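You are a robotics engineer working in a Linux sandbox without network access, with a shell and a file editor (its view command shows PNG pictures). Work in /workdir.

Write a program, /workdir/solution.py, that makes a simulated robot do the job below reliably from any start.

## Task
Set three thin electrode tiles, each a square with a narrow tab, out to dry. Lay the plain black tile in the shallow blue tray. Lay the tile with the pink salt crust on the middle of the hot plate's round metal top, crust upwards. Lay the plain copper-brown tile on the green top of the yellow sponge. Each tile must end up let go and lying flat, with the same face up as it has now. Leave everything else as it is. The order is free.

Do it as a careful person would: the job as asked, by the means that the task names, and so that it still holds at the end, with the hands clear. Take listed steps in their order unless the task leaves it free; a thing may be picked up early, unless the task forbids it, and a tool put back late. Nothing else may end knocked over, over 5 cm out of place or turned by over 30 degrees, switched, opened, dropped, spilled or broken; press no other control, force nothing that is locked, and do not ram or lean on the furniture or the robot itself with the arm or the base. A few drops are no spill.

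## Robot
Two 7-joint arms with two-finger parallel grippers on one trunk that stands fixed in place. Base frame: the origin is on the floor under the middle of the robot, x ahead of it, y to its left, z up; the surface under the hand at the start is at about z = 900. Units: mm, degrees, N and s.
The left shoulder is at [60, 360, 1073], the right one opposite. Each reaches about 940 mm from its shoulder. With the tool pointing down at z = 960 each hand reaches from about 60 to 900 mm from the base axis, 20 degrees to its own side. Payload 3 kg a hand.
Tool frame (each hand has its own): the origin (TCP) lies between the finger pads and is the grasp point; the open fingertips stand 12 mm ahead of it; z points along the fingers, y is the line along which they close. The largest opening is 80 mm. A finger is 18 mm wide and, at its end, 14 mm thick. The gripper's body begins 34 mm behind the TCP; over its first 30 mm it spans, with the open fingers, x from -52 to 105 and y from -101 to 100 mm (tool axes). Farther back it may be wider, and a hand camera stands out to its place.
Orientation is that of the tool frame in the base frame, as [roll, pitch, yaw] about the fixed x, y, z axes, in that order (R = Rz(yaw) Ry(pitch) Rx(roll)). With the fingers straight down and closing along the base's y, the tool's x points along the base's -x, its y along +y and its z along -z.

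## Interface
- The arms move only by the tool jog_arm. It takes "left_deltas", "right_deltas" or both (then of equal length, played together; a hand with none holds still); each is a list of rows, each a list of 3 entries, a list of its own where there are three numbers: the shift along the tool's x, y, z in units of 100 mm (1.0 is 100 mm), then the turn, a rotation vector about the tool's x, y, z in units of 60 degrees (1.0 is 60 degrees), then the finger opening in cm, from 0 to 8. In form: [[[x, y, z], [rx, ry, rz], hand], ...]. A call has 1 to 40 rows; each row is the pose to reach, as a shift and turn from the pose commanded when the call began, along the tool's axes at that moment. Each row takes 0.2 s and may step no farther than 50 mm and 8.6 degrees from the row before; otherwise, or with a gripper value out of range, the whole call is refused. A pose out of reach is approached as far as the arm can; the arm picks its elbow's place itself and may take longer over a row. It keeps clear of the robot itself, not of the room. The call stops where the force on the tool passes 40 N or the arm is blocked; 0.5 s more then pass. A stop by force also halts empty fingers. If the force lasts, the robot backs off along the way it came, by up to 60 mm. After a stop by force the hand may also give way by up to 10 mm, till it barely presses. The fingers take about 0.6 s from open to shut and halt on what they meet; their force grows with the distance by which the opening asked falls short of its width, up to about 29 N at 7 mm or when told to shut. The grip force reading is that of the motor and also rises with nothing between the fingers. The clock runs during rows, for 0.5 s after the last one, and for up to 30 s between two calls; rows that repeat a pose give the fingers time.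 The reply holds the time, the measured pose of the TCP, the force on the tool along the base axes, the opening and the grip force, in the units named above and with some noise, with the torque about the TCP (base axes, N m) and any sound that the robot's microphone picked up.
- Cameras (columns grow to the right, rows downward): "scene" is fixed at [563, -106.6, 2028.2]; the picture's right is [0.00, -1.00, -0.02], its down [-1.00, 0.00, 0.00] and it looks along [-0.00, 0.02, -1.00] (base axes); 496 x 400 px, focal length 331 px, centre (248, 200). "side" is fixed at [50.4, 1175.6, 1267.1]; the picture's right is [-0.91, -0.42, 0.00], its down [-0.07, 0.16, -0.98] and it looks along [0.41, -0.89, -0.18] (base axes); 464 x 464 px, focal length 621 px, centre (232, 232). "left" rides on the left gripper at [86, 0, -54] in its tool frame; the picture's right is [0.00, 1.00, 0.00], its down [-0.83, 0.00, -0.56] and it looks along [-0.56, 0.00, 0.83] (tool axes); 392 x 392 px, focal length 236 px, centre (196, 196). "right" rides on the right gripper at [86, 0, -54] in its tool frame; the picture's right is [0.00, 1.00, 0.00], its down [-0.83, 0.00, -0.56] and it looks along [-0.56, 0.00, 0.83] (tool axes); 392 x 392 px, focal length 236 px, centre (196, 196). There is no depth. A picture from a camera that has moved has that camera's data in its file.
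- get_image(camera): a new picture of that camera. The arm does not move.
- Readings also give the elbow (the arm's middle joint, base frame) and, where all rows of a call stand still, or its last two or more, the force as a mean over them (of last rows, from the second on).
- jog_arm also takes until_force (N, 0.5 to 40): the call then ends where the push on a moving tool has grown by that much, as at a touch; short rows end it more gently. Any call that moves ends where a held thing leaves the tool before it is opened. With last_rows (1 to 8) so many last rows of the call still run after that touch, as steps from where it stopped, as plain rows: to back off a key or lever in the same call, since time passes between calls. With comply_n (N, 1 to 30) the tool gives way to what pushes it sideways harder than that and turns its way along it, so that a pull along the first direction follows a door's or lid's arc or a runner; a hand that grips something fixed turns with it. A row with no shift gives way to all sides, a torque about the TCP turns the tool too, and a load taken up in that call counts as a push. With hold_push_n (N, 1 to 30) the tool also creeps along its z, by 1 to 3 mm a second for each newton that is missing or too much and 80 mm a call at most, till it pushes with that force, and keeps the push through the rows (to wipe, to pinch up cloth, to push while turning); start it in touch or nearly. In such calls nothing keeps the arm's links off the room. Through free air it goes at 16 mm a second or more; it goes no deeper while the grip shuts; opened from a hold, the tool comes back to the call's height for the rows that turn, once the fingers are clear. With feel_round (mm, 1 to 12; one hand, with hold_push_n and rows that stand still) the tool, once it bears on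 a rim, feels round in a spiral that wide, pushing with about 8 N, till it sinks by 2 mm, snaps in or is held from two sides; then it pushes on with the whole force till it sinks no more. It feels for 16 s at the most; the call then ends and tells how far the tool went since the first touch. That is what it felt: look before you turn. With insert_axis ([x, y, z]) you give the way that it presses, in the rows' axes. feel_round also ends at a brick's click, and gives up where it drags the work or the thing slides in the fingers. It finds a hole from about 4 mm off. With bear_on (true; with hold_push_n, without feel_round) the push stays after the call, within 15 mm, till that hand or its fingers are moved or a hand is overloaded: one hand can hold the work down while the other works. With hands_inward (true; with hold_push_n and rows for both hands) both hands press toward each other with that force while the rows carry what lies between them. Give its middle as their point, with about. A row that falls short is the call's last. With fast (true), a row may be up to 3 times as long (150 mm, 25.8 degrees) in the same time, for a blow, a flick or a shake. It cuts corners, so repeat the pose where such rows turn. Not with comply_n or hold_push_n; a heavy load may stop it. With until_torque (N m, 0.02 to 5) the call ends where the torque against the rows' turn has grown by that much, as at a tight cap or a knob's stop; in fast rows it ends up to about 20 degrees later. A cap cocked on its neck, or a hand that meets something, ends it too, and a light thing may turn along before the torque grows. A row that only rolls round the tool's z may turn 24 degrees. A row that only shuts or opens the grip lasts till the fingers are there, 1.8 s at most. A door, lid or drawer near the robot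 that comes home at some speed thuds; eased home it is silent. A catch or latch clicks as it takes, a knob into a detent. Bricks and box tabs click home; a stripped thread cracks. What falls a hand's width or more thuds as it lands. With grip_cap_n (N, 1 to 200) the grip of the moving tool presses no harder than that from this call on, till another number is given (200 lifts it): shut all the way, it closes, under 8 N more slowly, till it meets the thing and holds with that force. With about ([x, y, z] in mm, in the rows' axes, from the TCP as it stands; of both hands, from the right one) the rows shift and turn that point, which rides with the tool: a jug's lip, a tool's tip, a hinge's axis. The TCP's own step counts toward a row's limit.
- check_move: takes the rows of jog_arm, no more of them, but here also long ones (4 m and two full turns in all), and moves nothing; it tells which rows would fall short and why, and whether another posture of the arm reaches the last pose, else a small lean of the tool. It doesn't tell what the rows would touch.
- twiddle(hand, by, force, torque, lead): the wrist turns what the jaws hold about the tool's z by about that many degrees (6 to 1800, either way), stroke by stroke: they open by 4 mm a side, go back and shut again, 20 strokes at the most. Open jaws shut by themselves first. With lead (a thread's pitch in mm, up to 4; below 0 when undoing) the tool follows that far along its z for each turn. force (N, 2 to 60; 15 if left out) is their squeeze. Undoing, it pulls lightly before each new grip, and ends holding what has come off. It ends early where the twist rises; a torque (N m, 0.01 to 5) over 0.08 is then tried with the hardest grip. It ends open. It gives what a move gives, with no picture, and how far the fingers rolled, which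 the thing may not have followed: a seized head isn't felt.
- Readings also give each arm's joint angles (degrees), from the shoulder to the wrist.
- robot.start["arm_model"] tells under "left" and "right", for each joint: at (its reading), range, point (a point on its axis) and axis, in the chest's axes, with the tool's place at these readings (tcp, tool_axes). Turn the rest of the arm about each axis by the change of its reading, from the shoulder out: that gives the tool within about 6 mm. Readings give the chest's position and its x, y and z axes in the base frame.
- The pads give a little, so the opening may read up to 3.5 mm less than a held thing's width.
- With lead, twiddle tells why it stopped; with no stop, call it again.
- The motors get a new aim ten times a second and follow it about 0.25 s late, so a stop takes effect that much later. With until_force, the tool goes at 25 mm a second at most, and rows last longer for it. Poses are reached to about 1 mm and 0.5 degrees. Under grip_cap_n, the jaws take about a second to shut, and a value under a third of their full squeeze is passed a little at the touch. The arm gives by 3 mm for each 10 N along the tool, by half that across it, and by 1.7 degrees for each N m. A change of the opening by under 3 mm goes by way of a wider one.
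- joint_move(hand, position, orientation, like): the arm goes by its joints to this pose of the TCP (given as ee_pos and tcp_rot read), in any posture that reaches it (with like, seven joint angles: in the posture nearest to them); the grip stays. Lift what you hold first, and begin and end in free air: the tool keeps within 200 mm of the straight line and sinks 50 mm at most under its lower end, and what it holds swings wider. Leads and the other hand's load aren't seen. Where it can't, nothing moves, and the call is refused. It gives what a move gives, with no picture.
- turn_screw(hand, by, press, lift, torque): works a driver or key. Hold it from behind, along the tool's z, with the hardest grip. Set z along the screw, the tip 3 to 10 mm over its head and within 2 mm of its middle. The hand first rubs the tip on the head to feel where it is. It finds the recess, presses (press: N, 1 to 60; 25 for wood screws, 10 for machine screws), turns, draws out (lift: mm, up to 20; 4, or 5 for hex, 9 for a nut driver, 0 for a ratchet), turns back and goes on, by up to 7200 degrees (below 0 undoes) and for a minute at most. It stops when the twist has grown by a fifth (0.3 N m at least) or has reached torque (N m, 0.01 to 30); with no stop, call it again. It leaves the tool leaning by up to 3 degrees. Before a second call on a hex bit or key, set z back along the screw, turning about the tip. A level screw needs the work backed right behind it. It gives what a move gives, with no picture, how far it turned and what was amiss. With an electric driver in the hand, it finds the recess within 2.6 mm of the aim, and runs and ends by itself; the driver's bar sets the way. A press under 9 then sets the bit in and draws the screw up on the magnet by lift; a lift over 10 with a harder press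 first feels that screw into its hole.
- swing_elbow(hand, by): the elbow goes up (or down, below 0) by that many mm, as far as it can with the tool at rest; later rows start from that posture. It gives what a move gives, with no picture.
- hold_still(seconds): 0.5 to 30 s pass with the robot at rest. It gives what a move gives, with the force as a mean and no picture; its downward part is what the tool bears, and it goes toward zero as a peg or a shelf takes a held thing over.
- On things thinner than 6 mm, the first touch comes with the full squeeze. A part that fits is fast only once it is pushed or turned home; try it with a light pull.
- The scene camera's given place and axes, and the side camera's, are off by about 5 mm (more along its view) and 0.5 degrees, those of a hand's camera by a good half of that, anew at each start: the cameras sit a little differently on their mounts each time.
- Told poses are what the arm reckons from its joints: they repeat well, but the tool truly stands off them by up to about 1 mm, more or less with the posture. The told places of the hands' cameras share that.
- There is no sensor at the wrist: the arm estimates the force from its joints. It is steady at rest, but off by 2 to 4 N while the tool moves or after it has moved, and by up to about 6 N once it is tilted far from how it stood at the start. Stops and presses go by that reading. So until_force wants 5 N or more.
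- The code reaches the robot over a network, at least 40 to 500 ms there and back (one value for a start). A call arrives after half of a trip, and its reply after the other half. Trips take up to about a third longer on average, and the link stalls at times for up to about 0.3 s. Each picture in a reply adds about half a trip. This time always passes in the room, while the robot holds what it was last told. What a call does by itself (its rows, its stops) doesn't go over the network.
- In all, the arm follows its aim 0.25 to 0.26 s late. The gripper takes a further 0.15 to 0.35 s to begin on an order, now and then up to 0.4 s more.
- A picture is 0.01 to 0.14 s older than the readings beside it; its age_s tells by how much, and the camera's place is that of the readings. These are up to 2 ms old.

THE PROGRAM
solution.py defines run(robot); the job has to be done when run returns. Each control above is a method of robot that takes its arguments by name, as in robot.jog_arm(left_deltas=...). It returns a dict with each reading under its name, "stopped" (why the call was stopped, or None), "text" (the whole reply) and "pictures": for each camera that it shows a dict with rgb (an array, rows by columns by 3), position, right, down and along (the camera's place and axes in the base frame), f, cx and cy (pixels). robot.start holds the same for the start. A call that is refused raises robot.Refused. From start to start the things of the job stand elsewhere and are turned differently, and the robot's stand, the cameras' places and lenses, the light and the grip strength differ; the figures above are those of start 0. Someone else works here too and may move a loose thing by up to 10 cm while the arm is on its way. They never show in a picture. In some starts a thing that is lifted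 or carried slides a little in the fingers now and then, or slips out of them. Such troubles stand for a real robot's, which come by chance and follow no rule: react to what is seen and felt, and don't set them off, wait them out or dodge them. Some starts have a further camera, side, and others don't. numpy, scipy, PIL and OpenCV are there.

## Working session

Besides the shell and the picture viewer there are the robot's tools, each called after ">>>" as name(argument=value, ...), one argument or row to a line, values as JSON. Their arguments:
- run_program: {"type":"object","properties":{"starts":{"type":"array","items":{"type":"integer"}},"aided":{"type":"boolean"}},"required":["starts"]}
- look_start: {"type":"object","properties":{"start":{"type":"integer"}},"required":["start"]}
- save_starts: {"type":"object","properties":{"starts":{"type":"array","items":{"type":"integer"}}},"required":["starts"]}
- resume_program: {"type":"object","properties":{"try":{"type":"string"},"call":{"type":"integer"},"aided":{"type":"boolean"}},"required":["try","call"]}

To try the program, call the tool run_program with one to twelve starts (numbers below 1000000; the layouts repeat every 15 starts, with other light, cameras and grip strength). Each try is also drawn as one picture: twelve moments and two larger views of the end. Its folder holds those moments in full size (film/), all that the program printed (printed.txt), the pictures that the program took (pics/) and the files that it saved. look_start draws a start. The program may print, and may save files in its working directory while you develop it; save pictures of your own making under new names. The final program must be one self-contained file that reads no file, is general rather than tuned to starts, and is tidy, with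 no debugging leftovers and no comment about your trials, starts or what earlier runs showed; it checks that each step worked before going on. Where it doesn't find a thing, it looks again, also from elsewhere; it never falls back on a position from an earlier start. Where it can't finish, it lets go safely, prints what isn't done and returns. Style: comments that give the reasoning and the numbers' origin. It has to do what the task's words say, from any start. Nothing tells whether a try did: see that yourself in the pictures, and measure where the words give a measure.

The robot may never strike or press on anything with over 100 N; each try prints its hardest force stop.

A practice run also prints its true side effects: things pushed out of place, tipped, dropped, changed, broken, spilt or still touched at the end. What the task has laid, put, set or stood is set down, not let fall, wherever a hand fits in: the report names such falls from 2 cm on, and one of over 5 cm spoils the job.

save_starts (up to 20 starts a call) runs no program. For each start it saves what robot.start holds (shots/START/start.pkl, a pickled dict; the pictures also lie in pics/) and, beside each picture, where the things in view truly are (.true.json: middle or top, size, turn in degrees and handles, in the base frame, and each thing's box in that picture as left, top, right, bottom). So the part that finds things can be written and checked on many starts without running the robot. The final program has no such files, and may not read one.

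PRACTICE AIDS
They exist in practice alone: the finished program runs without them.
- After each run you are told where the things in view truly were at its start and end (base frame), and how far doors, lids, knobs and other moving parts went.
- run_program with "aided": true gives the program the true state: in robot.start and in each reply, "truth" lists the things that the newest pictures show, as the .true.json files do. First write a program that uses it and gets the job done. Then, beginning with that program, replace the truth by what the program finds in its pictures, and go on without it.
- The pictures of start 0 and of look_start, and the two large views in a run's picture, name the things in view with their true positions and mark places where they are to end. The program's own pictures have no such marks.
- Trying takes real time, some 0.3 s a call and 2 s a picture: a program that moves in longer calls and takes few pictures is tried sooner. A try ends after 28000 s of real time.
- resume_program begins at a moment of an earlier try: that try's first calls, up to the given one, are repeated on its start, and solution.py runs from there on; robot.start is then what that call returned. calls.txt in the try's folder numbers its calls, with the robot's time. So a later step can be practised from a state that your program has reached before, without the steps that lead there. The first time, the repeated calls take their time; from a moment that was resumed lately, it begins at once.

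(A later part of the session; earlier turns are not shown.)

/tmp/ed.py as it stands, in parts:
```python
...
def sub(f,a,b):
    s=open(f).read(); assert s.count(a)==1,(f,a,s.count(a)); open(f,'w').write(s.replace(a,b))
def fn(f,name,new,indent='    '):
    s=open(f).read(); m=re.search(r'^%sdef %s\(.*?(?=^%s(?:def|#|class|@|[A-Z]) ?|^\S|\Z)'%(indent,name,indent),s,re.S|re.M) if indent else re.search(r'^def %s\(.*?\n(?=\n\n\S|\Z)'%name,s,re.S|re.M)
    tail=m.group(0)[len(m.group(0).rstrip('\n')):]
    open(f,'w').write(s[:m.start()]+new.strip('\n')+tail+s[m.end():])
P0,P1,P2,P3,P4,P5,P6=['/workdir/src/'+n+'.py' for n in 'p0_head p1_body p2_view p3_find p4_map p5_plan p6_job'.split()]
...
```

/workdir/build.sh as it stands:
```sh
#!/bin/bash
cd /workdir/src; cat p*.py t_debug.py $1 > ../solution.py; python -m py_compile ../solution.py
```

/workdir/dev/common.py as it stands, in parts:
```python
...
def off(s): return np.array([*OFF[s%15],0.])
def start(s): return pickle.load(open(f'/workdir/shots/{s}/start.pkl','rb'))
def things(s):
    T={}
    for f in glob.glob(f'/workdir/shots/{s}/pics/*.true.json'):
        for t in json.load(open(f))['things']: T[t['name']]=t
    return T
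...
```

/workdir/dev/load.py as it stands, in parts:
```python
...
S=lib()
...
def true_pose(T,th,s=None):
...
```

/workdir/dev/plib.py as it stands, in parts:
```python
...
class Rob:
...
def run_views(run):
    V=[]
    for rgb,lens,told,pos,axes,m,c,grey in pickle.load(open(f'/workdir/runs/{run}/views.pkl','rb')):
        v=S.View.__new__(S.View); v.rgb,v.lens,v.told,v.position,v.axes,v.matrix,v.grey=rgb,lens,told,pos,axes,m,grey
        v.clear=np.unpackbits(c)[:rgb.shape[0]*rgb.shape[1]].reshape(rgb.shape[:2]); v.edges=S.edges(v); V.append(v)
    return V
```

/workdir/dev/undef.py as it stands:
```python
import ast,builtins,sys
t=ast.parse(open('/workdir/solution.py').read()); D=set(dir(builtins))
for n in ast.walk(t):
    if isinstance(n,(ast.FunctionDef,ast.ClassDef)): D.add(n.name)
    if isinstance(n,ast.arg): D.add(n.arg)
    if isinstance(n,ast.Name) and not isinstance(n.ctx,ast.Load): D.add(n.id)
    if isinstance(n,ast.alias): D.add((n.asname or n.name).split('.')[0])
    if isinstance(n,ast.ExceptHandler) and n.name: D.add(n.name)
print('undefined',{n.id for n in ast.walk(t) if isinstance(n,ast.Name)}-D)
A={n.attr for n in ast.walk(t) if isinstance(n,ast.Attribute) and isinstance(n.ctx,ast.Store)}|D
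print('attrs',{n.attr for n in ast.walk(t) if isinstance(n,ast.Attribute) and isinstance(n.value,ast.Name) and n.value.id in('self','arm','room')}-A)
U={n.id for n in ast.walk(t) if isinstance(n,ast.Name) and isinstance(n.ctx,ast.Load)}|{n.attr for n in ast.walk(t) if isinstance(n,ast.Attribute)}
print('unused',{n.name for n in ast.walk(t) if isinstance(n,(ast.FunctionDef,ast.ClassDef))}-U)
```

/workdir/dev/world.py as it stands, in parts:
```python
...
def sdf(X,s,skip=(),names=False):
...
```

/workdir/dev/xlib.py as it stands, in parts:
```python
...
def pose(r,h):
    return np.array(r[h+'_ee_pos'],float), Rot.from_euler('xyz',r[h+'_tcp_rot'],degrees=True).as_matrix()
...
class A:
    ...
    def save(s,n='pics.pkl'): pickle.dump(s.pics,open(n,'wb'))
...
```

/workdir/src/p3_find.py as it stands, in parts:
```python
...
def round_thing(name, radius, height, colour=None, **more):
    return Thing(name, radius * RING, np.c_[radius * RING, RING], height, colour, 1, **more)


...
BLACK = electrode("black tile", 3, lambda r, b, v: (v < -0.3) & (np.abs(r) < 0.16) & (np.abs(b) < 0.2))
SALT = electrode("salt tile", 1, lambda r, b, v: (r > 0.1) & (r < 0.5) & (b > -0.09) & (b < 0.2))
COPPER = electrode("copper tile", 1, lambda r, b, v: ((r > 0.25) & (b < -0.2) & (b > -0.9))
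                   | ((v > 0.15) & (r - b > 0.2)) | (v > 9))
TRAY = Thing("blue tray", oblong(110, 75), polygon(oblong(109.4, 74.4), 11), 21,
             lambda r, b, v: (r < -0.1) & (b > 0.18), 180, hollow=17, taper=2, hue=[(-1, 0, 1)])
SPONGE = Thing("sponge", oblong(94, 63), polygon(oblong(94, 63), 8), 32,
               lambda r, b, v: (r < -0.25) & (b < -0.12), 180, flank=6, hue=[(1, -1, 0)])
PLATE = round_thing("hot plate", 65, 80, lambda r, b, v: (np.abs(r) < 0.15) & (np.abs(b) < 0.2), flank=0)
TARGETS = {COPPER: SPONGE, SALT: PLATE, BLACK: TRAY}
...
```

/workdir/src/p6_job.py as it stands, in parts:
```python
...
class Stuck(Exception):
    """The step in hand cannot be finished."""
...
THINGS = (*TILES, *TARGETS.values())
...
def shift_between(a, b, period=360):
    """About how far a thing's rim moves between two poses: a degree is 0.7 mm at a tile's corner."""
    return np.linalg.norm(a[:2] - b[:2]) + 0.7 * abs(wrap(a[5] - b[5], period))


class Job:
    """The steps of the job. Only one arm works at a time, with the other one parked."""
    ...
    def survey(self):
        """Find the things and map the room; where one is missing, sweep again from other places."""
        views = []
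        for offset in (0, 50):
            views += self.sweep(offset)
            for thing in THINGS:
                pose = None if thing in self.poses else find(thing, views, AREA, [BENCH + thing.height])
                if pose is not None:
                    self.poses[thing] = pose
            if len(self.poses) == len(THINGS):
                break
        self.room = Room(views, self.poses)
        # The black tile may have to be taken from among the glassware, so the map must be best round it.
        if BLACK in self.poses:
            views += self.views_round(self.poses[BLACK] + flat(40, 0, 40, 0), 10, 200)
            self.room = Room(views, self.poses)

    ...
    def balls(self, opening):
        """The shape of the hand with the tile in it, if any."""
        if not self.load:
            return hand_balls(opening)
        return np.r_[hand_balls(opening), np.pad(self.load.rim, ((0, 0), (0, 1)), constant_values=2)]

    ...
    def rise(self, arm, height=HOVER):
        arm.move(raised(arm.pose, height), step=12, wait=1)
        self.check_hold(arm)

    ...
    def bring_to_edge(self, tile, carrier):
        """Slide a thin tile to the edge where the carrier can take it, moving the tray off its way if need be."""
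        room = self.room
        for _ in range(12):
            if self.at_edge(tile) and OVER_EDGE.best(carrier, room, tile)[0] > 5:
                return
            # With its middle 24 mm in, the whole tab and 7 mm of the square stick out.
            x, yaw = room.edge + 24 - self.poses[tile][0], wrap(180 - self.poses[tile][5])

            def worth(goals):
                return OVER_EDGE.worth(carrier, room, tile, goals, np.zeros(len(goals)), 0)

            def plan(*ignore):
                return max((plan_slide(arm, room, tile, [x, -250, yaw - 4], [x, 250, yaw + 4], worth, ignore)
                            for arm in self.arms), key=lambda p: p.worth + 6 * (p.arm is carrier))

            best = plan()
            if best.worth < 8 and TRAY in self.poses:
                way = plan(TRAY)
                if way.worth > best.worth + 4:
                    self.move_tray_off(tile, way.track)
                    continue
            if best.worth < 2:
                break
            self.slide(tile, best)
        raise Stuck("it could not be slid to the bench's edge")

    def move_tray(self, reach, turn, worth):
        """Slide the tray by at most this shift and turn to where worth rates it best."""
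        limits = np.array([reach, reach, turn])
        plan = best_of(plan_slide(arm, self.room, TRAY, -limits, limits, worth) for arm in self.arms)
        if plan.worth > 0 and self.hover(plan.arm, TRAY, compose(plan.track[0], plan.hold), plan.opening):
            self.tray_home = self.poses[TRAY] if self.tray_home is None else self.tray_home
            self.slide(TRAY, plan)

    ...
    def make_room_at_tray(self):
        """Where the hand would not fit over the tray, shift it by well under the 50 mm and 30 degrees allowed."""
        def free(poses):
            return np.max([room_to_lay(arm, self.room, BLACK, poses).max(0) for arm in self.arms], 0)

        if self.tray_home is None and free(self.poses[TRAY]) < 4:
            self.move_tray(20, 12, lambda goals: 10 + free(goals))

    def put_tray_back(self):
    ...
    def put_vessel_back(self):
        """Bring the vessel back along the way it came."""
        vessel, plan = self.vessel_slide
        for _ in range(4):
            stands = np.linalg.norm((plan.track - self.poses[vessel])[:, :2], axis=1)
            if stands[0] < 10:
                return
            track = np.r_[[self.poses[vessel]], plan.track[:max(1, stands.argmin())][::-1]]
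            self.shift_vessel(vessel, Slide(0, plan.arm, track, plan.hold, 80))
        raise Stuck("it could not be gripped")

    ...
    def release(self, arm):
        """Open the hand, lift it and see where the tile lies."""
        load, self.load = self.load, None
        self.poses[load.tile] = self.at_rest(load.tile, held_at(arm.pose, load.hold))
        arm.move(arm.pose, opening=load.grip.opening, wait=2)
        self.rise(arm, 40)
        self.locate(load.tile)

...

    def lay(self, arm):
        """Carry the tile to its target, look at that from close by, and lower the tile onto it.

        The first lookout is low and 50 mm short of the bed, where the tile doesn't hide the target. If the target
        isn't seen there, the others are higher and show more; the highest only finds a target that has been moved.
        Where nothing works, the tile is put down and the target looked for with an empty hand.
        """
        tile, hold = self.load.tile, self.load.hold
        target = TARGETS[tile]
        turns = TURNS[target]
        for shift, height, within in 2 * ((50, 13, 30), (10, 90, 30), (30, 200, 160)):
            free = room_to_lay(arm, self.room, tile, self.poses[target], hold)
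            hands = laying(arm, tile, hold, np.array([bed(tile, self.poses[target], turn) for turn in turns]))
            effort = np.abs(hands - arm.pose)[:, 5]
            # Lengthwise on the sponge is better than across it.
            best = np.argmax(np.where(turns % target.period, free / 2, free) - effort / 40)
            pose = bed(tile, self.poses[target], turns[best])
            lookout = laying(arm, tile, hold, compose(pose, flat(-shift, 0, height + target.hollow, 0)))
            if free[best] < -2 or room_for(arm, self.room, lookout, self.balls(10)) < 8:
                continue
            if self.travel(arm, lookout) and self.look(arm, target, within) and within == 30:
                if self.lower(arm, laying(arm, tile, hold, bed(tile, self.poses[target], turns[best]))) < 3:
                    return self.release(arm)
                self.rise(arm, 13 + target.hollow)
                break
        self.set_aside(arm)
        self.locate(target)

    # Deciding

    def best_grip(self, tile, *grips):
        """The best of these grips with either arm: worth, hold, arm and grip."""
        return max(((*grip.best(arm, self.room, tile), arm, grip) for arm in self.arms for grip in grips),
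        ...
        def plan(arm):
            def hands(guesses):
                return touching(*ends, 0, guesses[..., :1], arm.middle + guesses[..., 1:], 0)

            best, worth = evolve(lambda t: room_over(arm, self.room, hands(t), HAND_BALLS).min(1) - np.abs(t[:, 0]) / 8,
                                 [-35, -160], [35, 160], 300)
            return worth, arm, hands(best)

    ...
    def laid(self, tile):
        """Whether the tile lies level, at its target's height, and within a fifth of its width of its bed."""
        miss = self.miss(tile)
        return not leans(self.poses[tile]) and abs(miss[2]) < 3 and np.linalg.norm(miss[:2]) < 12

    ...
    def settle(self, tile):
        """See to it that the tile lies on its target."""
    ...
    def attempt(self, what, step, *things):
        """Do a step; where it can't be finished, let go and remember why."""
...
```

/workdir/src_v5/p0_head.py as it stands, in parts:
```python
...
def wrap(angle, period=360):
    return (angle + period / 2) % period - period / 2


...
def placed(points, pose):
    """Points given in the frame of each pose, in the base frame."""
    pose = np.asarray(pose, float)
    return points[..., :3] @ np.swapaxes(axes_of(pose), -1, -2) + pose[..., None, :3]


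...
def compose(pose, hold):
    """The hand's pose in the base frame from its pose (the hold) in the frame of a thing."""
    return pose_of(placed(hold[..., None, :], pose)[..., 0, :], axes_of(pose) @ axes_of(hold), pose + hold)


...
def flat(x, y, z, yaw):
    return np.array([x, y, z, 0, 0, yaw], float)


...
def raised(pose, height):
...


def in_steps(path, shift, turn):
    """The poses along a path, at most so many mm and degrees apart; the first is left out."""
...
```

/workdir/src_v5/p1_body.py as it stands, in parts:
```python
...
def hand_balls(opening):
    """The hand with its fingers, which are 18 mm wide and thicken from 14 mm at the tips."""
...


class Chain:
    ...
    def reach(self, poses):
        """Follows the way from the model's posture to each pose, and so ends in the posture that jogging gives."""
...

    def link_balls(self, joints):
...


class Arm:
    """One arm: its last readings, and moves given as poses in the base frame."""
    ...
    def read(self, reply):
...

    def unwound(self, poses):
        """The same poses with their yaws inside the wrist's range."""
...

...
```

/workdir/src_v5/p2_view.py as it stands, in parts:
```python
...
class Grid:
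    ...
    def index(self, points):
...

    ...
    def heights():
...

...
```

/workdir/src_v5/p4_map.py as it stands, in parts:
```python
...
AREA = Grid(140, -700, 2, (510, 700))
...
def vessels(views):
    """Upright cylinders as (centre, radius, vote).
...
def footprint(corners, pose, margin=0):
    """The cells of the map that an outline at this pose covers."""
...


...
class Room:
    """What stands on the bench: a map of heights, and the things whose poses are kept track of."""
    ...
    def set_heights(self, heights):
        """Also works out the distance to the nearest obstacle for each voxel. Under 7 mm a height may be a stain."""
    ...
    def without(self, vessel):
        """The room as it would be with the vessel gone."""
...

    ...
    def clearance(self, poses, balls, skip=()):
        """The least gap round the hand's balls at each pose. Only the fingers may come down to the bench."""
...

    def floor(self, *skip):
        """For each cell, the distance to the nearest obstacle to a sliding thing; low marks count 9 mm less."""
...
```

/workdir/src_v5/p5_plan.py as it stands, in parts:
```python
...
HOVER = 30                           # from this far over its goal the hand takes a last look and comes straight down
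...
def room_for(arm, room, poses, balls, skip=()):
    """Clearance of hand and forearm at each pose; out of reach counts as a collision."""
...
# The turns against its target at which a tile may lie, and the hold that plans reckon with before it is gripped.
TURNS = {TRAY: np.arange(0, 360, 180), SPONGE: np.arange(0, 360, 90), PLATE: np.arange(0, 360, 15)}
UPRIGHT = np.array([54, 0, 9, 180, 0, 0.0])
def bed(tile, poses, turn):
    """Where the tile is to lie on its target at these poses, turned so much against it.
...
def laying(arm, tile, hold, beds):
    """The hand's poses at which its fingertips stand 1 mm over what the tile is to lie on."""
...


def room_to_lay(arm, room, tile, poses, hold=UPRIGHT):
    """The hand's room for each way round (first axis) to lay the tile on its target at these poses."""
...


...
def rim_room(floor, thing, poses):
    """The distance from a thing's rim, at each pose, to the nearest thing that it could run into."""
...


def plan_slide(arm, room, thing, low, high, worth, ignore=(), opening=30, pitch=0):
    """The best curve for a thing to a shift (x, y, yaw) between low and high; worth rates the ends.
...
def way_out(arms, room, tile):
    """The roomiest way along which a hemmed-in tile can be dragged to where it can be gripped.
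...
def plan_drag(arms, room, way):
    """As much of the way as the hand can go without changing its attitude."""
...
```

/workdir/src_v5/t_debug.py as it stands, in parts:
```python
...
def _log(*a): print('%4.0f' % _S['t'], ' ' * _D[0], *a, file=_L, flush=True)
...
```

View /workdir/runs/028_start64/film.png

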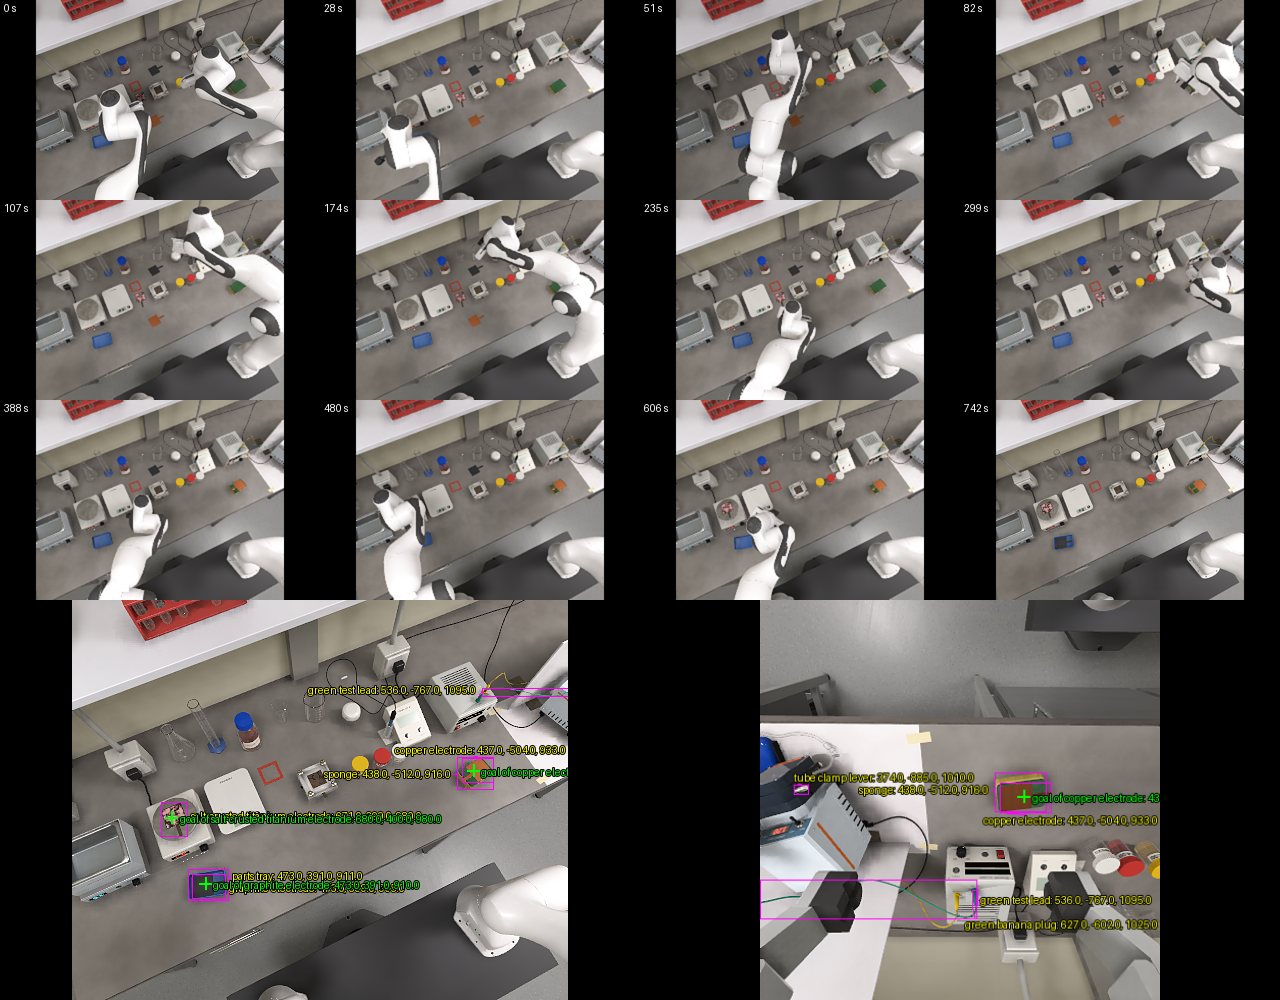

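```bash
cd /workdir; cat dev/world.py | head -50; cat dev/common.py; python - <<'E'
import sys; sys.path.insert(0,'dev')
from load import *
for s in range(15):
    T=things(s); o=off(s)
    print(s,*['%s(%d,%d,%d)'%(th.name[:2],*(true_pose(T,th,s)[:2]-o[:2]),true_pose(T,th,s)[5]%360) for th in (S.BLACK,S.COPPER,S.TRAY,S.SPONGE)])
E
```

```text
import numpy as np
from common import off
CYL={'lbeaker':(920,-140,37,95),'sbeaker':(960,-30,29,76),'bottle':(910,100,35,115),'bottlecap':(910,100,27,153),'cyl':(950,210,17,250),'cylbase':(950,210,33,10),'flask':(980,320,42,60),'flaskn':(980,320,22,145),
 'timer':(850,-245,31,62),'j1':(655,-175,26,78),'j2':(650,-250,26,78),'j3':(640,-308,26,78),'probe':(735,-324,10,165),'plate':(730,400,60,80)}
BOX={'cell':(635,735,-90,10,40),'scale':(640,830,150,300,20),'hot':(635,810,325,475,66),'meter':(665,805,-455,-335,81),'supply':(640,850,-720,-520,105),'bath':(625,780,532,728,130),
 'wall':(1110,1300,-900,900,800),'pillar':(1075,1110,-235,-135,800),'sockR':(950,1050,-510,-420,130),'sockL':(950,1050,420,520,130),'table':(350,1100,-1500,1500,-3)}
def sdf(X,s,skip=(),names=False):
    X=X-off(s)-[0,0,900]; D=[];N=[]
    for n,(x,y,r,h) in CYL.items():
        if any(n.startswith(k) for k in skip): continue
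        a=np.hypot(X[...,0]-x,X[...,1]-y)-r; b=X[...,2]-h
        D.append(np.hypot(np.maximum(a,0),np.maximum(b,0))+np.minimum(np.maximum(a,b),0)); N.append(n)
    for n,(x0,x1,y0,y1,h) in BOX.items():
        if n in skip: continue
        a=np.maximum(x0-X[...,0],X[...,0]-x1); b=np.maximum(y0-X[...,1],X[...,1]-y1); c=X[...,2]-h
        D.append(np.sqrt(np.maximum(a,0)**2+np.maximum(b,0)**2+np.maximum(c,0)**2)+np.minimum(np.maximum(np.maximum(a,b),c),0)); N.append(n)
    D=np.stack(D,-1)
    return (D,N) if names else D.min(-1)
import pickle,numpy as np,cv2,json,glob
OFF={0: (0, 0), 1: (-150, 0), 2: (-50, 50), 3: (0, 50), 4: (-50, 0), 5: (0, 0), 6: (-150, -100), 7: (-50, 50), 8: (-100, -50), 9: (-100, 50), 10: (-50, 50), 11: (-50, 50), 12: (-50, -50), 13: (-50, 0), 14: (-150, 100)}
def off(s): return np.array([*OFF[s%15],0.])
def start(s): return pickle.load(open(f'/workdir/shots/{s}/start.pkl','rb'))
def things(s):
    T={}
    for f in glob.glob(f'/workdir/shots/{s}/pics/*.true.json'):
        for t in json.load(open(f))['things']: T[t['name']]=t
    return T
def proj(pic,X):
    X=np.asarray(X,float)-pic['position']; z=X@pic['along']
    return np.stack([X@pic['right']/z*pic['f']+pic['cx']-.5,X@pic['down']/z*pic['f']+pic['cy']-.5],-1)
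def ortho(pic,o,u,v,ur,vr,s=3,grid=50):
    U,V=np.meshgrid(np.arange(ur[0],ur[1],1/s),np.arange(vr[0],vr[1],1/s))
    X=np.asarray(o)+U[...,None]*np.asarray(u)+V[...,None]*np.asarray(v)
    ab=proj(pic,X).astype('f4'); ab[((X-pic['position'])@pic['along'])<=0]=-9
    im=cv2.remap(pic['rgb'],ab[...,0],ab[...,1],cv2.INTER_CUBIC)
    if grid:
      for k in range(ur[0],ur[1]):
        if k%grid==0: im[::6,int((k-ur[0])*s)]=(255,0,0); cv2.putText(im,str(k),(int((k-ur[0])*s),10),0,.35,(0,0,255))
      for k in range(vr[0],vr[1]):
        if k%grid==0: im[int((k-vr[0])*s),::6]=(255,0,0); cv2.putText(im,str(k),(0,int((k-vr[0])*s)),0,.35,(0,0,255))
    return im
def save(im,n='/tmp/a.png'): cv2.imwrite(n,np.ascontiguousarray(im[...,::-1]))
0 bl(821,-96,238) co(384,6,258) bl(446,138,12) sp(579,-477,265)
1 bl(1005,-159,74) co(387,-192,341) bl(430,220,337) sp(495,-361,197)
2 bl(803,-5,2) co(472,-124,247) bl(484,214,244) sp(459,-429,208)
3 bl(801,-86,97) co(574,-120,231) bl(433,137,11) sp(479,-485,236)
4 bl(834,-76,275) co(514,66,275) bl(537,396,261) sp(488,-512,99)
5 bl(803,-89,107) co(440,-9,167) bl(492,287,187) sp(467,-444,101)
6 bl(1048,17,299) co(433,-145,109) bl(421,86,355) sp(497,-287,198)
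7 bl(738,-193,62) co(569,-49,162) bl(416,7,47) sp(450,-477,123)
8 bl(851,-24,169) co(506,-113,299) bl(553,54,184) sp(546,-399,146)
9 bl(798,-42,260) co(434,-205,17) bl(546,43,286) sp(555,-502,95)
10 bl(830,7,192) co(393,70,8) bl(415,294,279) sp(409,-360,171)
11 bl(800,-71,80) co(526,-308,64) bl(564,75,81) sp(581,-479,131)
12 bl(818,-19,32) co(525,-247,60) bl(551,233,109) sp(402,-313,109)
13 bl(850,7,256) co(574,-217,113) bl(546,54,193) sp(573,-425,222)
14 bl(1045,91,212) co(519,-145,352) bl(543,115,233) sp(465,-413,124)
```

```bash
cd /workdir; cat > dev/mock.py <<'E'
from plib import *
import copy,os
def room_of(run):
    c=f'/tmp/mock_{run}.pkl'
    if not os.path.exists(c):
        P=pickle.load(open(f'/workdir/runs/{run}/room.pkl','rb'))[3]; R=S.Room(run_views(run),{t:P[t.name] for t in S.THINGS})
        pickle.dump((R.edge,R.wall,R.heights,R.field,[(v.corners[0,0],v.height,p) for v,p in R.vessels.items()],P),open(c,'wb'))
    R=S.Room.__new__(S.Room); R.edge,R.wall,R.heights,R.field,v,P=pickle.load(open(c,'rb')); R.poses={t:P[t.name] for t in S.THINGS}
    R.bumps=np.full((1,6),9999.); R.vessels={S.round_thing('beaker',r,h,hollow=22):p for r,h,p in v}; return R
class M(S.Job):
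    def __init__(s,R,n):
        super().__init__(Rob(start(n%15))); s.room,s.poses,s.log,s.n=R,R.poses,[],n
    def tc(s,arm,poses,op):
        poses=np.atleast_2d(poses); skip=('table','sbeaker') if s.vessel_slide else ('table',)
        B=S.hand_balls(op); D=(world.sdf(S.placed(B,poses),s.n,skip)-B[:,3]).min()
        c,r=arm.chain.link_balls(arm.chain.reach(poses)[0]); return min(D,(world.sdf(c,s.n,skip)-r).min())
    def slide(s,th,plan): s.log.append('%s%s%.0f/%.0f'%(th.name[2],plan.arm.hand[0],plan.worth,s.tc(plan.arm,S.compose(plan.track,plan.hold),plan.opening))); s.poses[th]=plan.track[-1]
    def hover(s,*a): return True
    def shift_vessel(s,v,plan): s.log.append('V%.0f'%plan.worth); s.poses[v]=plan.track[-1]; return True
    def pick(s,arm,t,g,h):
        s.log.append('pick%d%s/%.0f'%(g.width,arm.hand[0],s.tc(arm,arm.unwound(S.compose(s.poses[t],h)),g.opening))); s.poses[t]=S.bed(t,s.poses[S.TARGETS[t]],0); return True
    def lay(s,arm): pass
    def set_aside(s,arm): pass
    def make_room_at_tray(s): pass
def play(run,pose):
    n=int(run.split('start')[1]); R=room_of(run); j=M(R,n); R.poses[S.BLACK]=pose; t0=time.time()
    for t in (S.COPPER,S.SALT): R.poses[t]=S.bed(t,R.poses[S.TARGETS[t]],0)
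    try: j.settle(S.BLACK); r='ok'
    except S.Stuck as e: r='STUCK@%d,%d'%tuple(j.poses[S.BLACK][:2]-off(n)[:2])
    print(n,'(%d,%d,%d)'%(*(pose[:2]-off(n)[:2]),pose[5]),r,*j.log,'%.0fs'%(time.time()-t0),flush=True)
if __name__=='__main__':
    for arg in sys.argv[1:]:
        run,x0,x1,k=arg.split(','); n=int(run.split('start')[1]); R=room_of(run); rng=np.random.default_rng(n); fl=R.floor(S.BLACK); got=0
        while got<int(k):
            p=S.flat(*(rng.uniform([int(x0),-260],[int(x1),200])+off(n)[:2]),903,rng.uniform(0,360))
            rim=S.placed(S.BLACK.outline*[1,1,0,0],p)
            if S.rim_room(fl,S.BLACK,p)>6 and world.sdf(np.r_[rim,[p[:3]]],n,('table',)).min()>10: got+=1; play(run,p)
E
cd dev; export OMP_NUM_THREADS=1 OPENBLAS_NUM_THREADS=1; (python mock.py 027_start61,880,1075,10 027_start60,720,900,8 > /tmp/m1.txt 2>&1; python mock.py 027_start74,880,1075,5 >> /tmp/m1.txt 2>&1) & (sleep 100; python mock.py 027_start66,880,1075,10 027_start65,720,900,8 > /tmp/m2.txt 2>&1); wait; cat /tmp/m1.txt /tmp/m2.txt
```

```text
Still running in the background as job /tmp/bash_jobs.1000/66d9245aefde (pid 22566).
```

```bash
cat /tmp/m1.txt /tmp/m2.txt | cut -c1-170
```

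```text
61 (970,-224,302) ok ar21/22 ar16/18 pick10r/15 50s
61 (1044,188,219) STUCK@1044,188 28s
61 (1029,37,40) ok V22 ar16/18 ar21/24 pick62r/15 129s
61 (1019,-84,11) ok V19 ar13/15 ar22/23 pick62l/21 177s
61 (1030,10,99) ok V24 ar20/19 ar24/27 ar15/13 pick62r/27 307s
61 (1062,109,101) STUCK@1062,109 V21 141s
61 (1040,90,63) STUCK@1040,90 V24 152s
66 (1057,104,190) ok V27 ar-0/4 ar15/15 pick62r/28 113s
66 (1042,35,177) ok V26 ar22/22 pick62r/25 97s
66 (1023,142,311) STUCK@1023,142 V26 117s
66 (1045,185,120) STUCK@1045,185 50s
66 (995,110,94) ok V26 ar12/14 ar19/18 pick62r/29 230s
66 (1047,191,305) STUCK@1047,191 56s
66 (1037,14,248) ok V22 ar18/19 pick62r/23 152s
66 (987,85,349) ok V27 ar20/20 pick62r/27 133s
```

```bash
(tail -n +8 /tmp/m1.txt; tail -n +9 /tmp/m2.txt) | cut -c1-170; pgrep -fa mock.py | head -3
```

```text
61 (1003,-106,60) ok ar7/5 ar11/10 ar9/8 ar13/12 ar12/11 ar17/18 pick62r/14 329s
61 (1056,84,100) STUCK@1056,84 V23 114s
61 (880,-9,116) ok pick62r/15 2s
60 (777,52,7) ok pick62l/26 2s
60 (823,-18,75) ok pick62l/26 2s
60 (733,-228,69) ok ar15/16 pick62r/27 28s
60 (756,-165,241) ok pick62r/27 2s
60 (722,-221,31) ok pick62r/16 2s
60 (771,-177,156) ok pick62r/26 2s
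60 (866,-65,131) ok ar25/19 pick62r/20 41s
60 (861,3,292) ok pick62r/26 3s
74 (1054,-20,243) ok V25 al7/11 pick62l/32 100s
66 (1035,-80,246) ok V25 ar25/24 ar16/17 ar20/21 pick62r/24 265s
66 (1045,-71,250) ok V26 ar24/23 ar23/23 pick62r/27 155s
65 (800,-58,277) ok pick62r/17 2s
65 (814,-55,308) ok pick10r/17 2s
65 (773,56,22) ok pick62r/11 2s
65 (770,-204,203) ok ar25/28 pick62r/26 30s
65 (808,-104,115) ok pick62r/25 2s
65 (823,-63,136) ok ar25/28 pick62r/24 54s
65 (833,-33,118) ok pick62r/19 2s
65 (791,-54,252) ok pick62r/14 2s
```

```bash
cd /workdir/dev; cat > m2.py <<'E'
from mock import *
run='027_start61'; n=61
for x,y,a in eval(sys.argv[1]):
    R=room_of(run); j=M(R,n); p=S.flat(x-150,y,903,a); R.poses[S.BLACK]=p
    v=[v for v,q in R.vessels.items() if q[0]>750][0]; R=R.without(v)
    for name in ('map','nobottle'):
        if name=='nobottle': R.set_heights(R.heights*~S.footprint(52*S.RING,S.flat(760,100,0,0)))
        w=S.way_out(j.arms,R,S.BLACK); pl=S.plan_drag(j.arms,R,w) if len(w.track)>1 else None
        s=''
        if pl:
            H=S.compose(pl.track,pl.hold); q,m=pl.arm.chain.reach(S.raised(H,45)); D,N=world.sdf(S.placed(S.hand_balls(80),H),n,('table','sbeaker'),True); D=(D-S.hand_balls(80)[:,3:4]).min((0,1))
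            s='%s worth %.0f hand %.0f true %.0f %s q4 %.0f'%(pl.arm.hand,pl.worth,R.clearance(H,S.hand_balls(80)).min(),D.min(),N[D.argmin()],q[:,3].min()),pl.hold
        print((x,y,a),name,'%.0f'%w.cost,w.clearance[:6],s,flush=True)
E
export OMP_NUM_THREADS=1 OPENBLAS_NUM_THREADS=1; timeout 560 python m2.py "[(1040,90,63),(1056,84,100),(1062,109,101)]"; tail -n +20 /tmp/m1.txt | cut -c1-150
```

```text
(1040, 90, 63) map 4034 [-11.   1.  15.  21.  24.  23.] ('right worth -11 hand -11 true -6 bottle q4 40', array([-34., -23.,  34., 213.,  45., 197.]))
(1040, 90, 63) nobottle 907 [-6.  9. 21. 25. 25. 25.] ('right worth -7 hand -7 true -43 bottle q4 53', array([-25.,  71.,  25., 195., -45., 347.]))
(1056, 84, 100) map 8840 [-11.  -2.  10.  19.  25.  24.] ('right worth -12 hand -12 true 2 bottle q4 41', array([-75.,  14.,  21., 189.,  45., 110.]))
(1056, 84, 100) nobottle 929 [-5.  9. 19. 25. 25. 25.] ('right worth -5 hand -5 true -47 bottle q4 46', array([ 10.,  63.,  22., 191., -45., 309.]))
(1062, 109, 101) map 45059 [-11.  -9.  -1.  15.  17.  22.] ('left worth -14 hand -14 true -12 bottle q4 34', array([-34.,  21.,  33., 202.,  17.,  95.]))
(1062, 109, 101) nobottle 12156 [-4. -4. 10. 14. 16. 24.] ('left worth -10 hand -10 true 2 bottlecap q4 34', array([-23., -13.,  37., 209.,  22., 110.]))
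74 (1041,24,112) ok V19 al14/17 al17/18 al18/20 pick62r/33 163s
74 (1055,168,229) STUCK@1055,168 15s
74 (1049,31,305) ok V20 al11/13 al19/21 pick62l/28 133s
```

```bash
cd /workdir/dev; cat > m3.py <<'E'
from mock import *
ims=[]
for run in ('027_start61','027_start66','027_start74'):
    n=int(run[-2:]); R=room_of(run); o=off(n); i,j=S.AREA.index(np.array([850,-280])+o[:2]).astype(int)
    H=R.heights[i:i+145,j:j+280]; im=cv2.applyColorMap(np.uint8(np.sqrt(H.clip(0,300)/300)*255),cv2.COLORMAP_TURBO)[...,::-1].copy(); im[H==0]=255
    ims.append(cv2.resize(im[::-1,::-1],None,fx=1.5,fy=1.5,interpolation=0)); print(R.wall-o[0])
save(np.hstack(ims))
E
python m3.py
```

```text
1108.0
1110.0
1112.0
```

View /tmp/a.png

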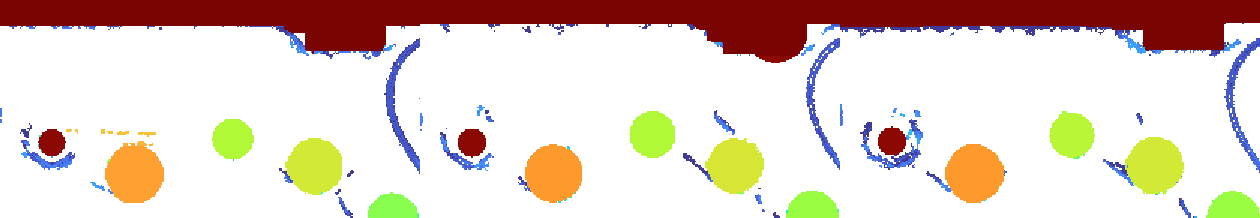

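```bash
cd /workdir; cat > /tmp/e4.py <<'E'
exec(open('/tmp/ed.py').read())
fn(P6,'work','''
    def do_round(self):
        """The black tile goes last, so that the tray is still empty if it has to make way for the others."""
        for tile, target in TARGETS.items():
            self.attempt(f"laying the {tile.name} on the {target.name}", self.settle, tile)
            if self.tray_home is not None and not (BLACK in self.poses and self.laid(BLACK)):
                self.attempt("putting the tray back", self.put_tray_back)
        if self.vessel_slide:
            self.attempt("putting the beaker back", self.put_vessel_back)

    def work(self):
        """The second round checks on each tile and takes up what is left, with a new map if the first one failed."""
        for _ in range(2):
            if self.room is None or self.undone:
                self.attempt("mapping the bench", self.survey)
            if self.room is not None:
                self.do_round()
        for arm in self.arms:
            self.attempt(f"parking the {arm.hand} arm", self.park, arm)
        for what, why in self.undone.items():
            print(f"Not done: {what}; {why}.")
''')
sub(P6,'''            if stands[0] < 10:
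                return
''','''            if stands[0] < 10:
                self.vessel_slide = None
                return
''')
sub(P6,'''            if len(self.poses) == len(THINGS):
                break
''','''            if self.poses.keys() >= set(THINGS):
                break
        if not self.vessel_slide:    # a beaker that is back in its place belongs in the map again
            self.poses = {thing: pose for thing, pose in self.poses.items() if thing in THINGS}
''')
E
python /tmp/e4.py; cd dev; cat > mock2.py <<'E'
from mock import *
import traceback
def move(a,*path,step=45,opening=None,wait=0,**k):
    if opening is not None: a.opening=float(opening); a.gap=a.opening or J.want
    P=S.in_steps([a.pose,*path],15,5); a.pose=np.array(path[-1],float); a.stop=None
    if np.abs(P[0]-P[-1]).max()>1:
        B=S.hand_balls(a.gap); skip=('table','plate') if J.load and J.load.tile is S.SALT or a.pose[2]>980 and abs(a.pose[1]-J.poses[S.PLATE][1])<90 else ('table',)
        D,N=world.sdf(S.placed(B,P),J.n,skip,True); D=(D-B[:,3:4]).min((0,1))
        if D.min()<J.worst[0]: J.worst=D.min(),N[D.argmin()]
    return True
S.Arm.move=move; S.Arm.reaches=lambda a,p:True; S.Arm.straighten=lambda a:None
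class M2(S.Job):
    def look(s,*a): return True
    def locate(s,t): pass
    def survey(s): s.room.bumps=s.room.bumps[:1]
    def lower(s,arm,goal,beyond=0): arm.move(np.r_[goal[:5],arm.pose[5]+S.wrap(goal[5]-arm.pose[5])]); return 0
    def pick(s,arm,t,g,h): s.want=g.width; s.log.append('p%s%d'%(arm.hand[0],g.width)); return super().pick(arm,t,g,h)
    def slide(s,th,plan): s.log.append('%s%.0f'%(th.name[:3],plan.worth)); super().slide(th,plan)
    def set_aside(s,arm): s.log.append('aside'); super().set_aside(arm)
    def travel(s,*a):
        r=super().travel(*a)
        if not r: s.log.append('NOWAY')
        return r
DISC={S.TRAY:(490,200),S.SPONGE:(490,-420),S.COPPER:(480,-120)}
def case(run,seed):
    global J
    n=int(run.split('start')[1]); R=room_of(run); o=off(n)[:2]; rng=np.random.default_rng(seed); t0=time.time()
    for th in (*DISC,S.BLACK): del R.poses[th]
    R.poses[S.BLACK]=S.flat(*(np.array([803,-20])+o),903,rng.uniform(0,360))
    for th,c in DISC.items():
        fl=R.floor()
        while True:
            p=S.flat(*(c+o+rng.uniform([-120,-210],[120,210])*([1,.6] if th is S.SPONGE else 1)),900+th.height,rng.uniform(0,360)); rim=S.placed(th.outline*[1,1,0,0],p)
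            if S.rim_room(fl,th,p)>8 and rim[:,0].min()>R.edge+1: R.poses[th]=p; break
    J=M2(Rob(start(n%15))); J.room,J.poses,J.log,J.n,J.worst=R,R.poses,[],n,(99,''); P0=dict(R.poses)
    J.do_round()
    bad=J.undone or 'NOWAY' in J.log or J.worst[0]<4 or len(J.log)>11 or S.shift_between(P0[S.TRAY],J.poses[S.TRAY])>35
    print(n,seed,'%.0f%s'%J.worst,'%.0fs'%(time.time()-t0),*([' '.join('%s(%d,%d,%d)'%(t.name[:2],*(P0[t][:2]-o),P0[t][5]) for t in DISC),*J.log[:22],*['%s:%r'%(k[11:16],v) for k,v in J.undone.items()]] if bad else ['ok']),flush=True)
    return J
if __name__=='__main__':
    runs=['027_start60','027_start61','027_start66','027_start74','026_start2','024_start8','024_start12','024_start3']
    for seed in eval(sys.argv[1]): case(runs[seed%8],seed)
E
export OMP_NUM_THREADS=1 OPENBLAS_NUM_THREADS=1; python mock2.py "range(0,64,2)" > /tmp/m1.txt 2>&1 & python mock2.py "range(1,64,2)" > /tmp/m2.txt 2>&1; wait
```

```text
Still running in the background as job /tmp/bash_jobs.1000/a384fb04b800 (pid 23132).
```

```bash
cat /tmp/m1.txt /tmp/m2.txt | cut -c1-220
```

```text
60 0 15hot 50s ok
66 2 11cell 51s ok
2 4 10hot 26s ok
12 6 1meter 28s bl(452,145,134) sp(606,-386,242) co(439,-44,44) cop26 pr10 sal20 pl10 pr62 aside pl10
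60 8 15hot 30s ok
66 10 15hot 288s bl(419,337,53) sp(493,-511,248) co(558,-187,207) cop25 pr10 aside cop26 pr10 aside cop26 pr10 aside cop26 pr10 aside cop25 pr10 aside cop27 pr10 aside cop25 pr10 aside cop25 coppe:Stuck('it took too many
61 1 12cell 46s ok
74 3 12cell 422s bl(426,326,209) sp(408,-360,40) co(453,-112,155) cop27 pl10 sal17 pl10 pr62 aside pr10 aside pr10 aside pr10 aside pr10 aside pr10 aside pr10 aside pr10 aside pr10 aside black:Stuck('it took too many att
8 5 15hot 28s ok
```

```bash
pgrep -fa mock2.py | cut -c1-30; cat /tmp/m1.txt /tmp/m2.txt | wc -l; cat /tmp/m1.txt /tmp/m2.txt | grep -v " ok$" | sed 's/\(aside [a-z0-9 ]*aside\) .* \([a-z ]*:Stuck\)/\1 .. \2/' | cut -c1-200
```

```text
64
12 6 1meter 28s bl(452,145,134) sp(606,-386,242) co(439,-44,44) cop26 pr10 sal20 pl10 pr62 aside pl10
66 10 15hot 288s bl(419,337,53) sp(493,-511,248) co(558,-187,207) cop25 pr10 aside cop26 pr10 aside cop26 pr10 aside cop26 pr10 aside cop25 pr10 aside cop27 pr10 aside cop25 pr10 aside .. coppe:Stuck(
66 26 15hot 321s bl(426,18,256) sp(565,-407,228) co(481,-186,346) blu27 cop24 pr10 aside cop24 pr10 aside cop20 pr10 aside cop24 pr10 aside cop24 pr10 aside cop24 pr10 aside .. coppe:Stuck('it took to
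12 30 4j2 25s bl(472,28,213) sp(557,-327,117) co(453,-128,276) cop26 pr10 sal21 pl10 pr62 aside pr10
66 42 15hot 33s bl(475,350,251) sp(392,-300,274) co(548,-276,162) sal22 pl10 pr62 aside pr10 coppe:Stuck("it could not be slid to the bench's edge")
66 50 15hot 34s bl(426,261,23) sp(503,-444,95) co(390,-283,354) sal22 pl10 pl62 aside pr10 coppe:Stuck("it could not be slid to the bench's edge")
12 62 -6hot 24s bl(549,317,103) sp(536,-312,184) co(569,17,84) cop25 pr10 sal21 pl10 pr62 aside pr10
74 3 12cell 422s bl(426,326,209) sp(408,-360,40) co(453,-112,155) cop27 pl10 sal17 pl10 pr62 aside pr10 aside pr10 aside pr10 aside pr10 aside pr10 aside pr10 aside pr10 aside .. black:Stuck('it took 
74 19 8j1 75s bl(444,291,281) sp(499,-467,329) co(582,-146,147) cop11 pl10 sal17 pl10 pl62 aside pr10 aside pr10 aside pr10 aside pr10 aside pr10 aside pr10 aside pr10 aside .. black:Stuck('it took to
74 27 11cell 261s bl(445,40,116) sp(417,-472,339) co(456,-253,309) cop26 pl10 aside cop27 pl10 aside cop27 pl10 aside cop27 pl10 aside cop27 pl10 aside cop27 pl10 aside cop27 pl10 aside .. coppe:Stuck
74 59 13cell 263s bl(568,39,135) sp(414,-505,2) co(462,-33,39) cop25 pl10 aside cop26 pl10 aside cop27 pl10 aside cop27 pl10 aside cop27 pl10 aside cop27 pl10 aside cop27 pl10 aside .. coppe:Stuck('it
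```

```bash
cd /workdir/dev; cat > m4.py <<'E'
from mock import *
C=[('027_start66',S.COPPER,(493,-511,248)),('027_start66',S.COPPER,(565,-407,228)),('027_start74',S.BLACK,(426,326,209)),('027_start74',S.BLACK,(444,291,281)),('027_start74',S.COPPER,(417,-472,339)),('027_start74',S.COPPER,(414,-505,2))]
for run,t,(x,y,a) in C:
    n=int(run[-2:]); R=room_of(run); tg=S.TARGETS[t]; p=R.poses[tg]=S.flat(*(off(n)[:2]+[x,y]),900+tg.height,a); j=M(R,n)
    print(n,tg.name,p[[0,1,5]])
    for arm in j.arms:
        H=S.laying(arm,t,S.UPRIGHT,np.array([S.bed(t,p,k) for k in S.TURNS[tg]])); q,m=arm.chain.reach(H)
        if m.min()>60: continue
        tilt=[S.room_to_lay(arm,R,t,p,S.UPRIGHT+[0,0,0,0,k,f]).max() for f in (0,180) for k in (-30,-15,0,15,30)]
        print('  ',arm.hand,'free',S.room_to_lay(arm,R,t,p),'hand',R.clearance(H,S.HAND_BALLS,[tg]),'miss',m,'q4',q[:,3],'tilts',np.array(tilt))
print(j.arms[0].chain.limits.T)
E
python m4.py
```

```text
66 sponge [ 343. -611.  248.]
   right free [ -23.  -34. -382.    3.] hand [-23. -34.  -2.   3.] miss [  0.   0. 193.   0.] q4 [155. 150. 156. 165.] tilts [-15.  -6.   3. -46. -52. -20.   6.   3.   4. -15.]
66 sponge [ 415. -507.  228.]
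   right free [ -13.  -49. -170.   10.] hand [-13. -49. -12.  10.] miss [ 0.  0. 87.  0.] q4 [159. 150. 153. 164.] tilts [ -6.   1.  10.  -3.   6. -18.   4. -12. -21.  -9.]
74 blue tray [276. 426. 209.]
   right free [ -60. -351.] hand [55. 55.] miss [  0. 131.] q4 [49. 34.] tilts [-36. -80. -60. -65. -79. -79. -55. -53. -64. -44.]
74 blue tray [294. 391. 281.]
   right free [   9. -444.] hand [55. 55.] miss [  0. 211.] q4 [69. 34.] tilts [-159. -196.    9.   25.   16. -104. -242. -326.   -4.   16.]
74 sponge [ 267. -372.  339.]
   left free [   1.   14.  -44. -370.] hand [71. 83. 83. 83.] miss [  0.   0.   0. 186.] q4 [50. 80. 76. 43.] tilts [-23. -13.  14.  25.  25. -87. -47.   4.  -8.  -8.]
74 sponge [ 264. -405.    2.]
   left free [-150.  -15.  -69. -793.] hand [69. 83. 83. 83.] miss [ 22.   0.   0. 336.] q4 [34. 71. 52. 34.] tilts [ -65.  -30.  -15.  -12.  -10. -105.  -99.  -74.  -33.   -5.]
[[-161.  -65. -161.   34. -161.  -30. -206.]
 [ 161.   96.  161.  171.  161.  176.  116.]]
```

```bash
cd /workdir; cat > /tmp/e5.py <<'E'
exec(open('/tmp/ed.py').read())
fn(P6,'lay','''
    def lay(self, arm):
        """Carry the tile to its target, look at that from close by, and lower the tile onto it.

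        The first lookout is low and 50 mm short of the bed, so that the tile doesn't hide the target; the second is
        straight over the bed. The higher ones show more, and the highest only serves to find a target that has been
        moved. Where nothing works, the tile is put down and the target looked for with an empty hand.
        """
        tile, hold = self.load.tile, self.load.hold
        target = TARGETS[tile]
        turns, over = TURNS[target], target.hollow + 13
        # Lengthwise on the sponge is neater than across it, and that is neater than askew.
        neatness = np.select([turns % target.period == 0, turns % 90 == 0], [25, 12], 5)

        def hand_for(turn, shift=0, height=0):
            return laying(arm, tile, hold, compose(bed(tile, self.poses[target], turn), flat(-shift, 0, height, 0)))

        for shift, height, within in 2 * ((50, over, 30), (0, HOVER + 15, 30), (10, 100, 30), (30, 210, 160)):
            free = room_to_lay(arm, self.room, tile, self.poses[target], hold)
            effort = np.abs([hand_for(turn)[5] - arm.pose[5] for turn in turns])
            best = np.argmax(np.minimum(free, neatness - effort / 40))
            lookout = hand_for(turns[best], shift, height)
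            if free[best] < -2 or room_for(arm, self.room, lookout, self.balls(10)) < min(8, free[best] - 1):
                continue
            if self.travel(arm, lookout) and self.look(arm, target, within) and within == 30:
                if self.lower(arm, hand_for(turns[best])) < 3:
                    return self.release(arm)
                self.rise(arm, over)
                break
        self.set_aside(arm)
        self.locate(target)
''')
sub(P6,"best = np.argmax(np.minimum(free, neatness - effort / 40))","best = np.argmax(np.minimum(free, neatness) - effort / 40 - 99 * (free < -2))")
sub(P5,"SPONGE: np.arange(0, 360, 90), PLATE: np.arange(0, 360, 15)}","SPONGE: np.arange(0, 360, 15), PLATE: np.arange(0, 360, 15)}")
sub(P6,'''            def plan(*ignore):
                return max((plan_slide(arm, room, tile, [x, -250, yaw - 4], [x, 250, yaw + 4], worth, ignore)
                            for arm in self.arms), key=lambda p: p.worth + 6 * (p.arm is carrier))
''','''            def plan(reach=250, **options):
                return max((plan_slide(arm, room, tile, [x, -reach, yaw - 4], [x, reach, yaw + 4], worth, **options)
                            for arm in self.arms), key=lambda p: p.worth + 6 * (p.arm is carrier))
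''')
sub(P6,"way = plan(TRAY)","way = plan(ignore=[TRAY])")
sub(P6,'''            if best.worth < 2:
                break
''','''            if best.worth < 2:    # close to a shoulder, only a tilted hand reaches, and the way to a free edge is long
                best = plan(reach=400, pitch=30)
            if best.worth < 2:
                break
''')
sub(P6,'''        if self.tray_home is None and free(self.poses[TRAY]) < 4:
            self.move_tray(20, 12, lambda goals: 10 + free(goals))
''','''        now = free(self.poses[TRAY])
        if self.tray_home is None and now < 4:
            reach, turn = (20, 12) if now > -12 else (29, 23)
            self.move_tray(reach, turn, lambda goals: 10 + free(goals))
''')
sub(P6,"shift it by well under the 50 mm","shift it by less than the 50 mm")
E
python /tmp/e5.py; cd dev; sed -i 's/    def set_aside(s,arm): s.log.append(.aside.); super().set_aside(arm)/    def set_aside(s,arm):\n        s.log.append("aside"); super().set_aside(arm)\n        if s.log.count("aside")>2: raise S.Stuck("aside")/' mock2.py; export OMP_NUM_THREADS=1 OPENBLAS_NUM_THREADS=1; python mock2.py "[10,26,42,50,6,30]" > /tmp/m1.txt 2>&1 & python mock2.py "[3,19,27,59,62]" > /tmp/m2.txt 2>&1; wait; cat /tmp/m1.txt /tmp/m2.txt | cut -c1-200
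```

```text
66 10 15hot 25s ok
66 26 8cell 60s ok
66 42 15hot 66s bl(475,350,251) sp(392,-300,274) co(548,-276,162) cop25 pl10 aside cop27 pl10 aside cop27 pl10 aside sal22 pl10 pr62 aside coppe:Stuck('aside') black:Stuck('aside')
66 50 15hot 43s ok
12 6 12cell 26s ok
12 30 4j2 26s bl(472,28,213) sp(557,-327,117) co(453,-128,276) cop26 pr10 sal21 pl10 pr62 aside pr10
74 3 11cell 73s bl(426,326,209) sp(408,-360,40) co(453,-112,155) cop27 pl10 sal17 pl10 pr62 aside pr10 aside pr10 aside black:Stuck('aside')
74 19 8j1 28s ok
74 27 10cell 23s ok
74 59 13cell 57s ok
12 62 -6hot 27s bl(549,317,103) sp(536,-312,184) co(569,17,84) cop25 pr10 sal21 pl10 pr62 aside pr10
```

```bash
cd /workdir; cat > src/t_alt.py <<'E'

_look0 = Job.look
_done = set()
def _look(self, arm, thing, within, least=0.25):
    if self.load and self.load.tile not in _done:
        _done.add(self.load.tile); _log('SKIP FIRST'); return False
    return _look0(self, arm, thing, within, least)
Job.look = _look
TURNS[SPONGE] = np.array([30, 45, 135, 210, 225, 315])
_ev, _ps, _fl = evolve, plan_slide, [0]
def evolve(score, low, high, *a):
    if _fl[0] and len(low) == 9: low, high = [*low[:8], _fl[0] - 2], [*high[:8], _fl[0] + 2]
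    return _ev(score, low, high, *a)
def plan_slide(arm, room, thing, *a, **k):
    _fl[0] = {COPPER: 27, SALT: -27}.get(thing, 0); r = _ps(arm, room, thing, *a, **k); _fl[0] = 0; return r
_pick0 = Job.pick
def _pick(self, arm, tile, *a):
    if tile is BLACK and 'x' not in _done:
        _done.add('x'); raise Stuck('forced')
    return _pick0(self, arm, tile, *a)
Job.pick = _pick
E
./build.sh t_alt.py; python dev/undef.py | tail -3
```

```text
undefined set()
attrs set()
unused {'__getattr__'}
```

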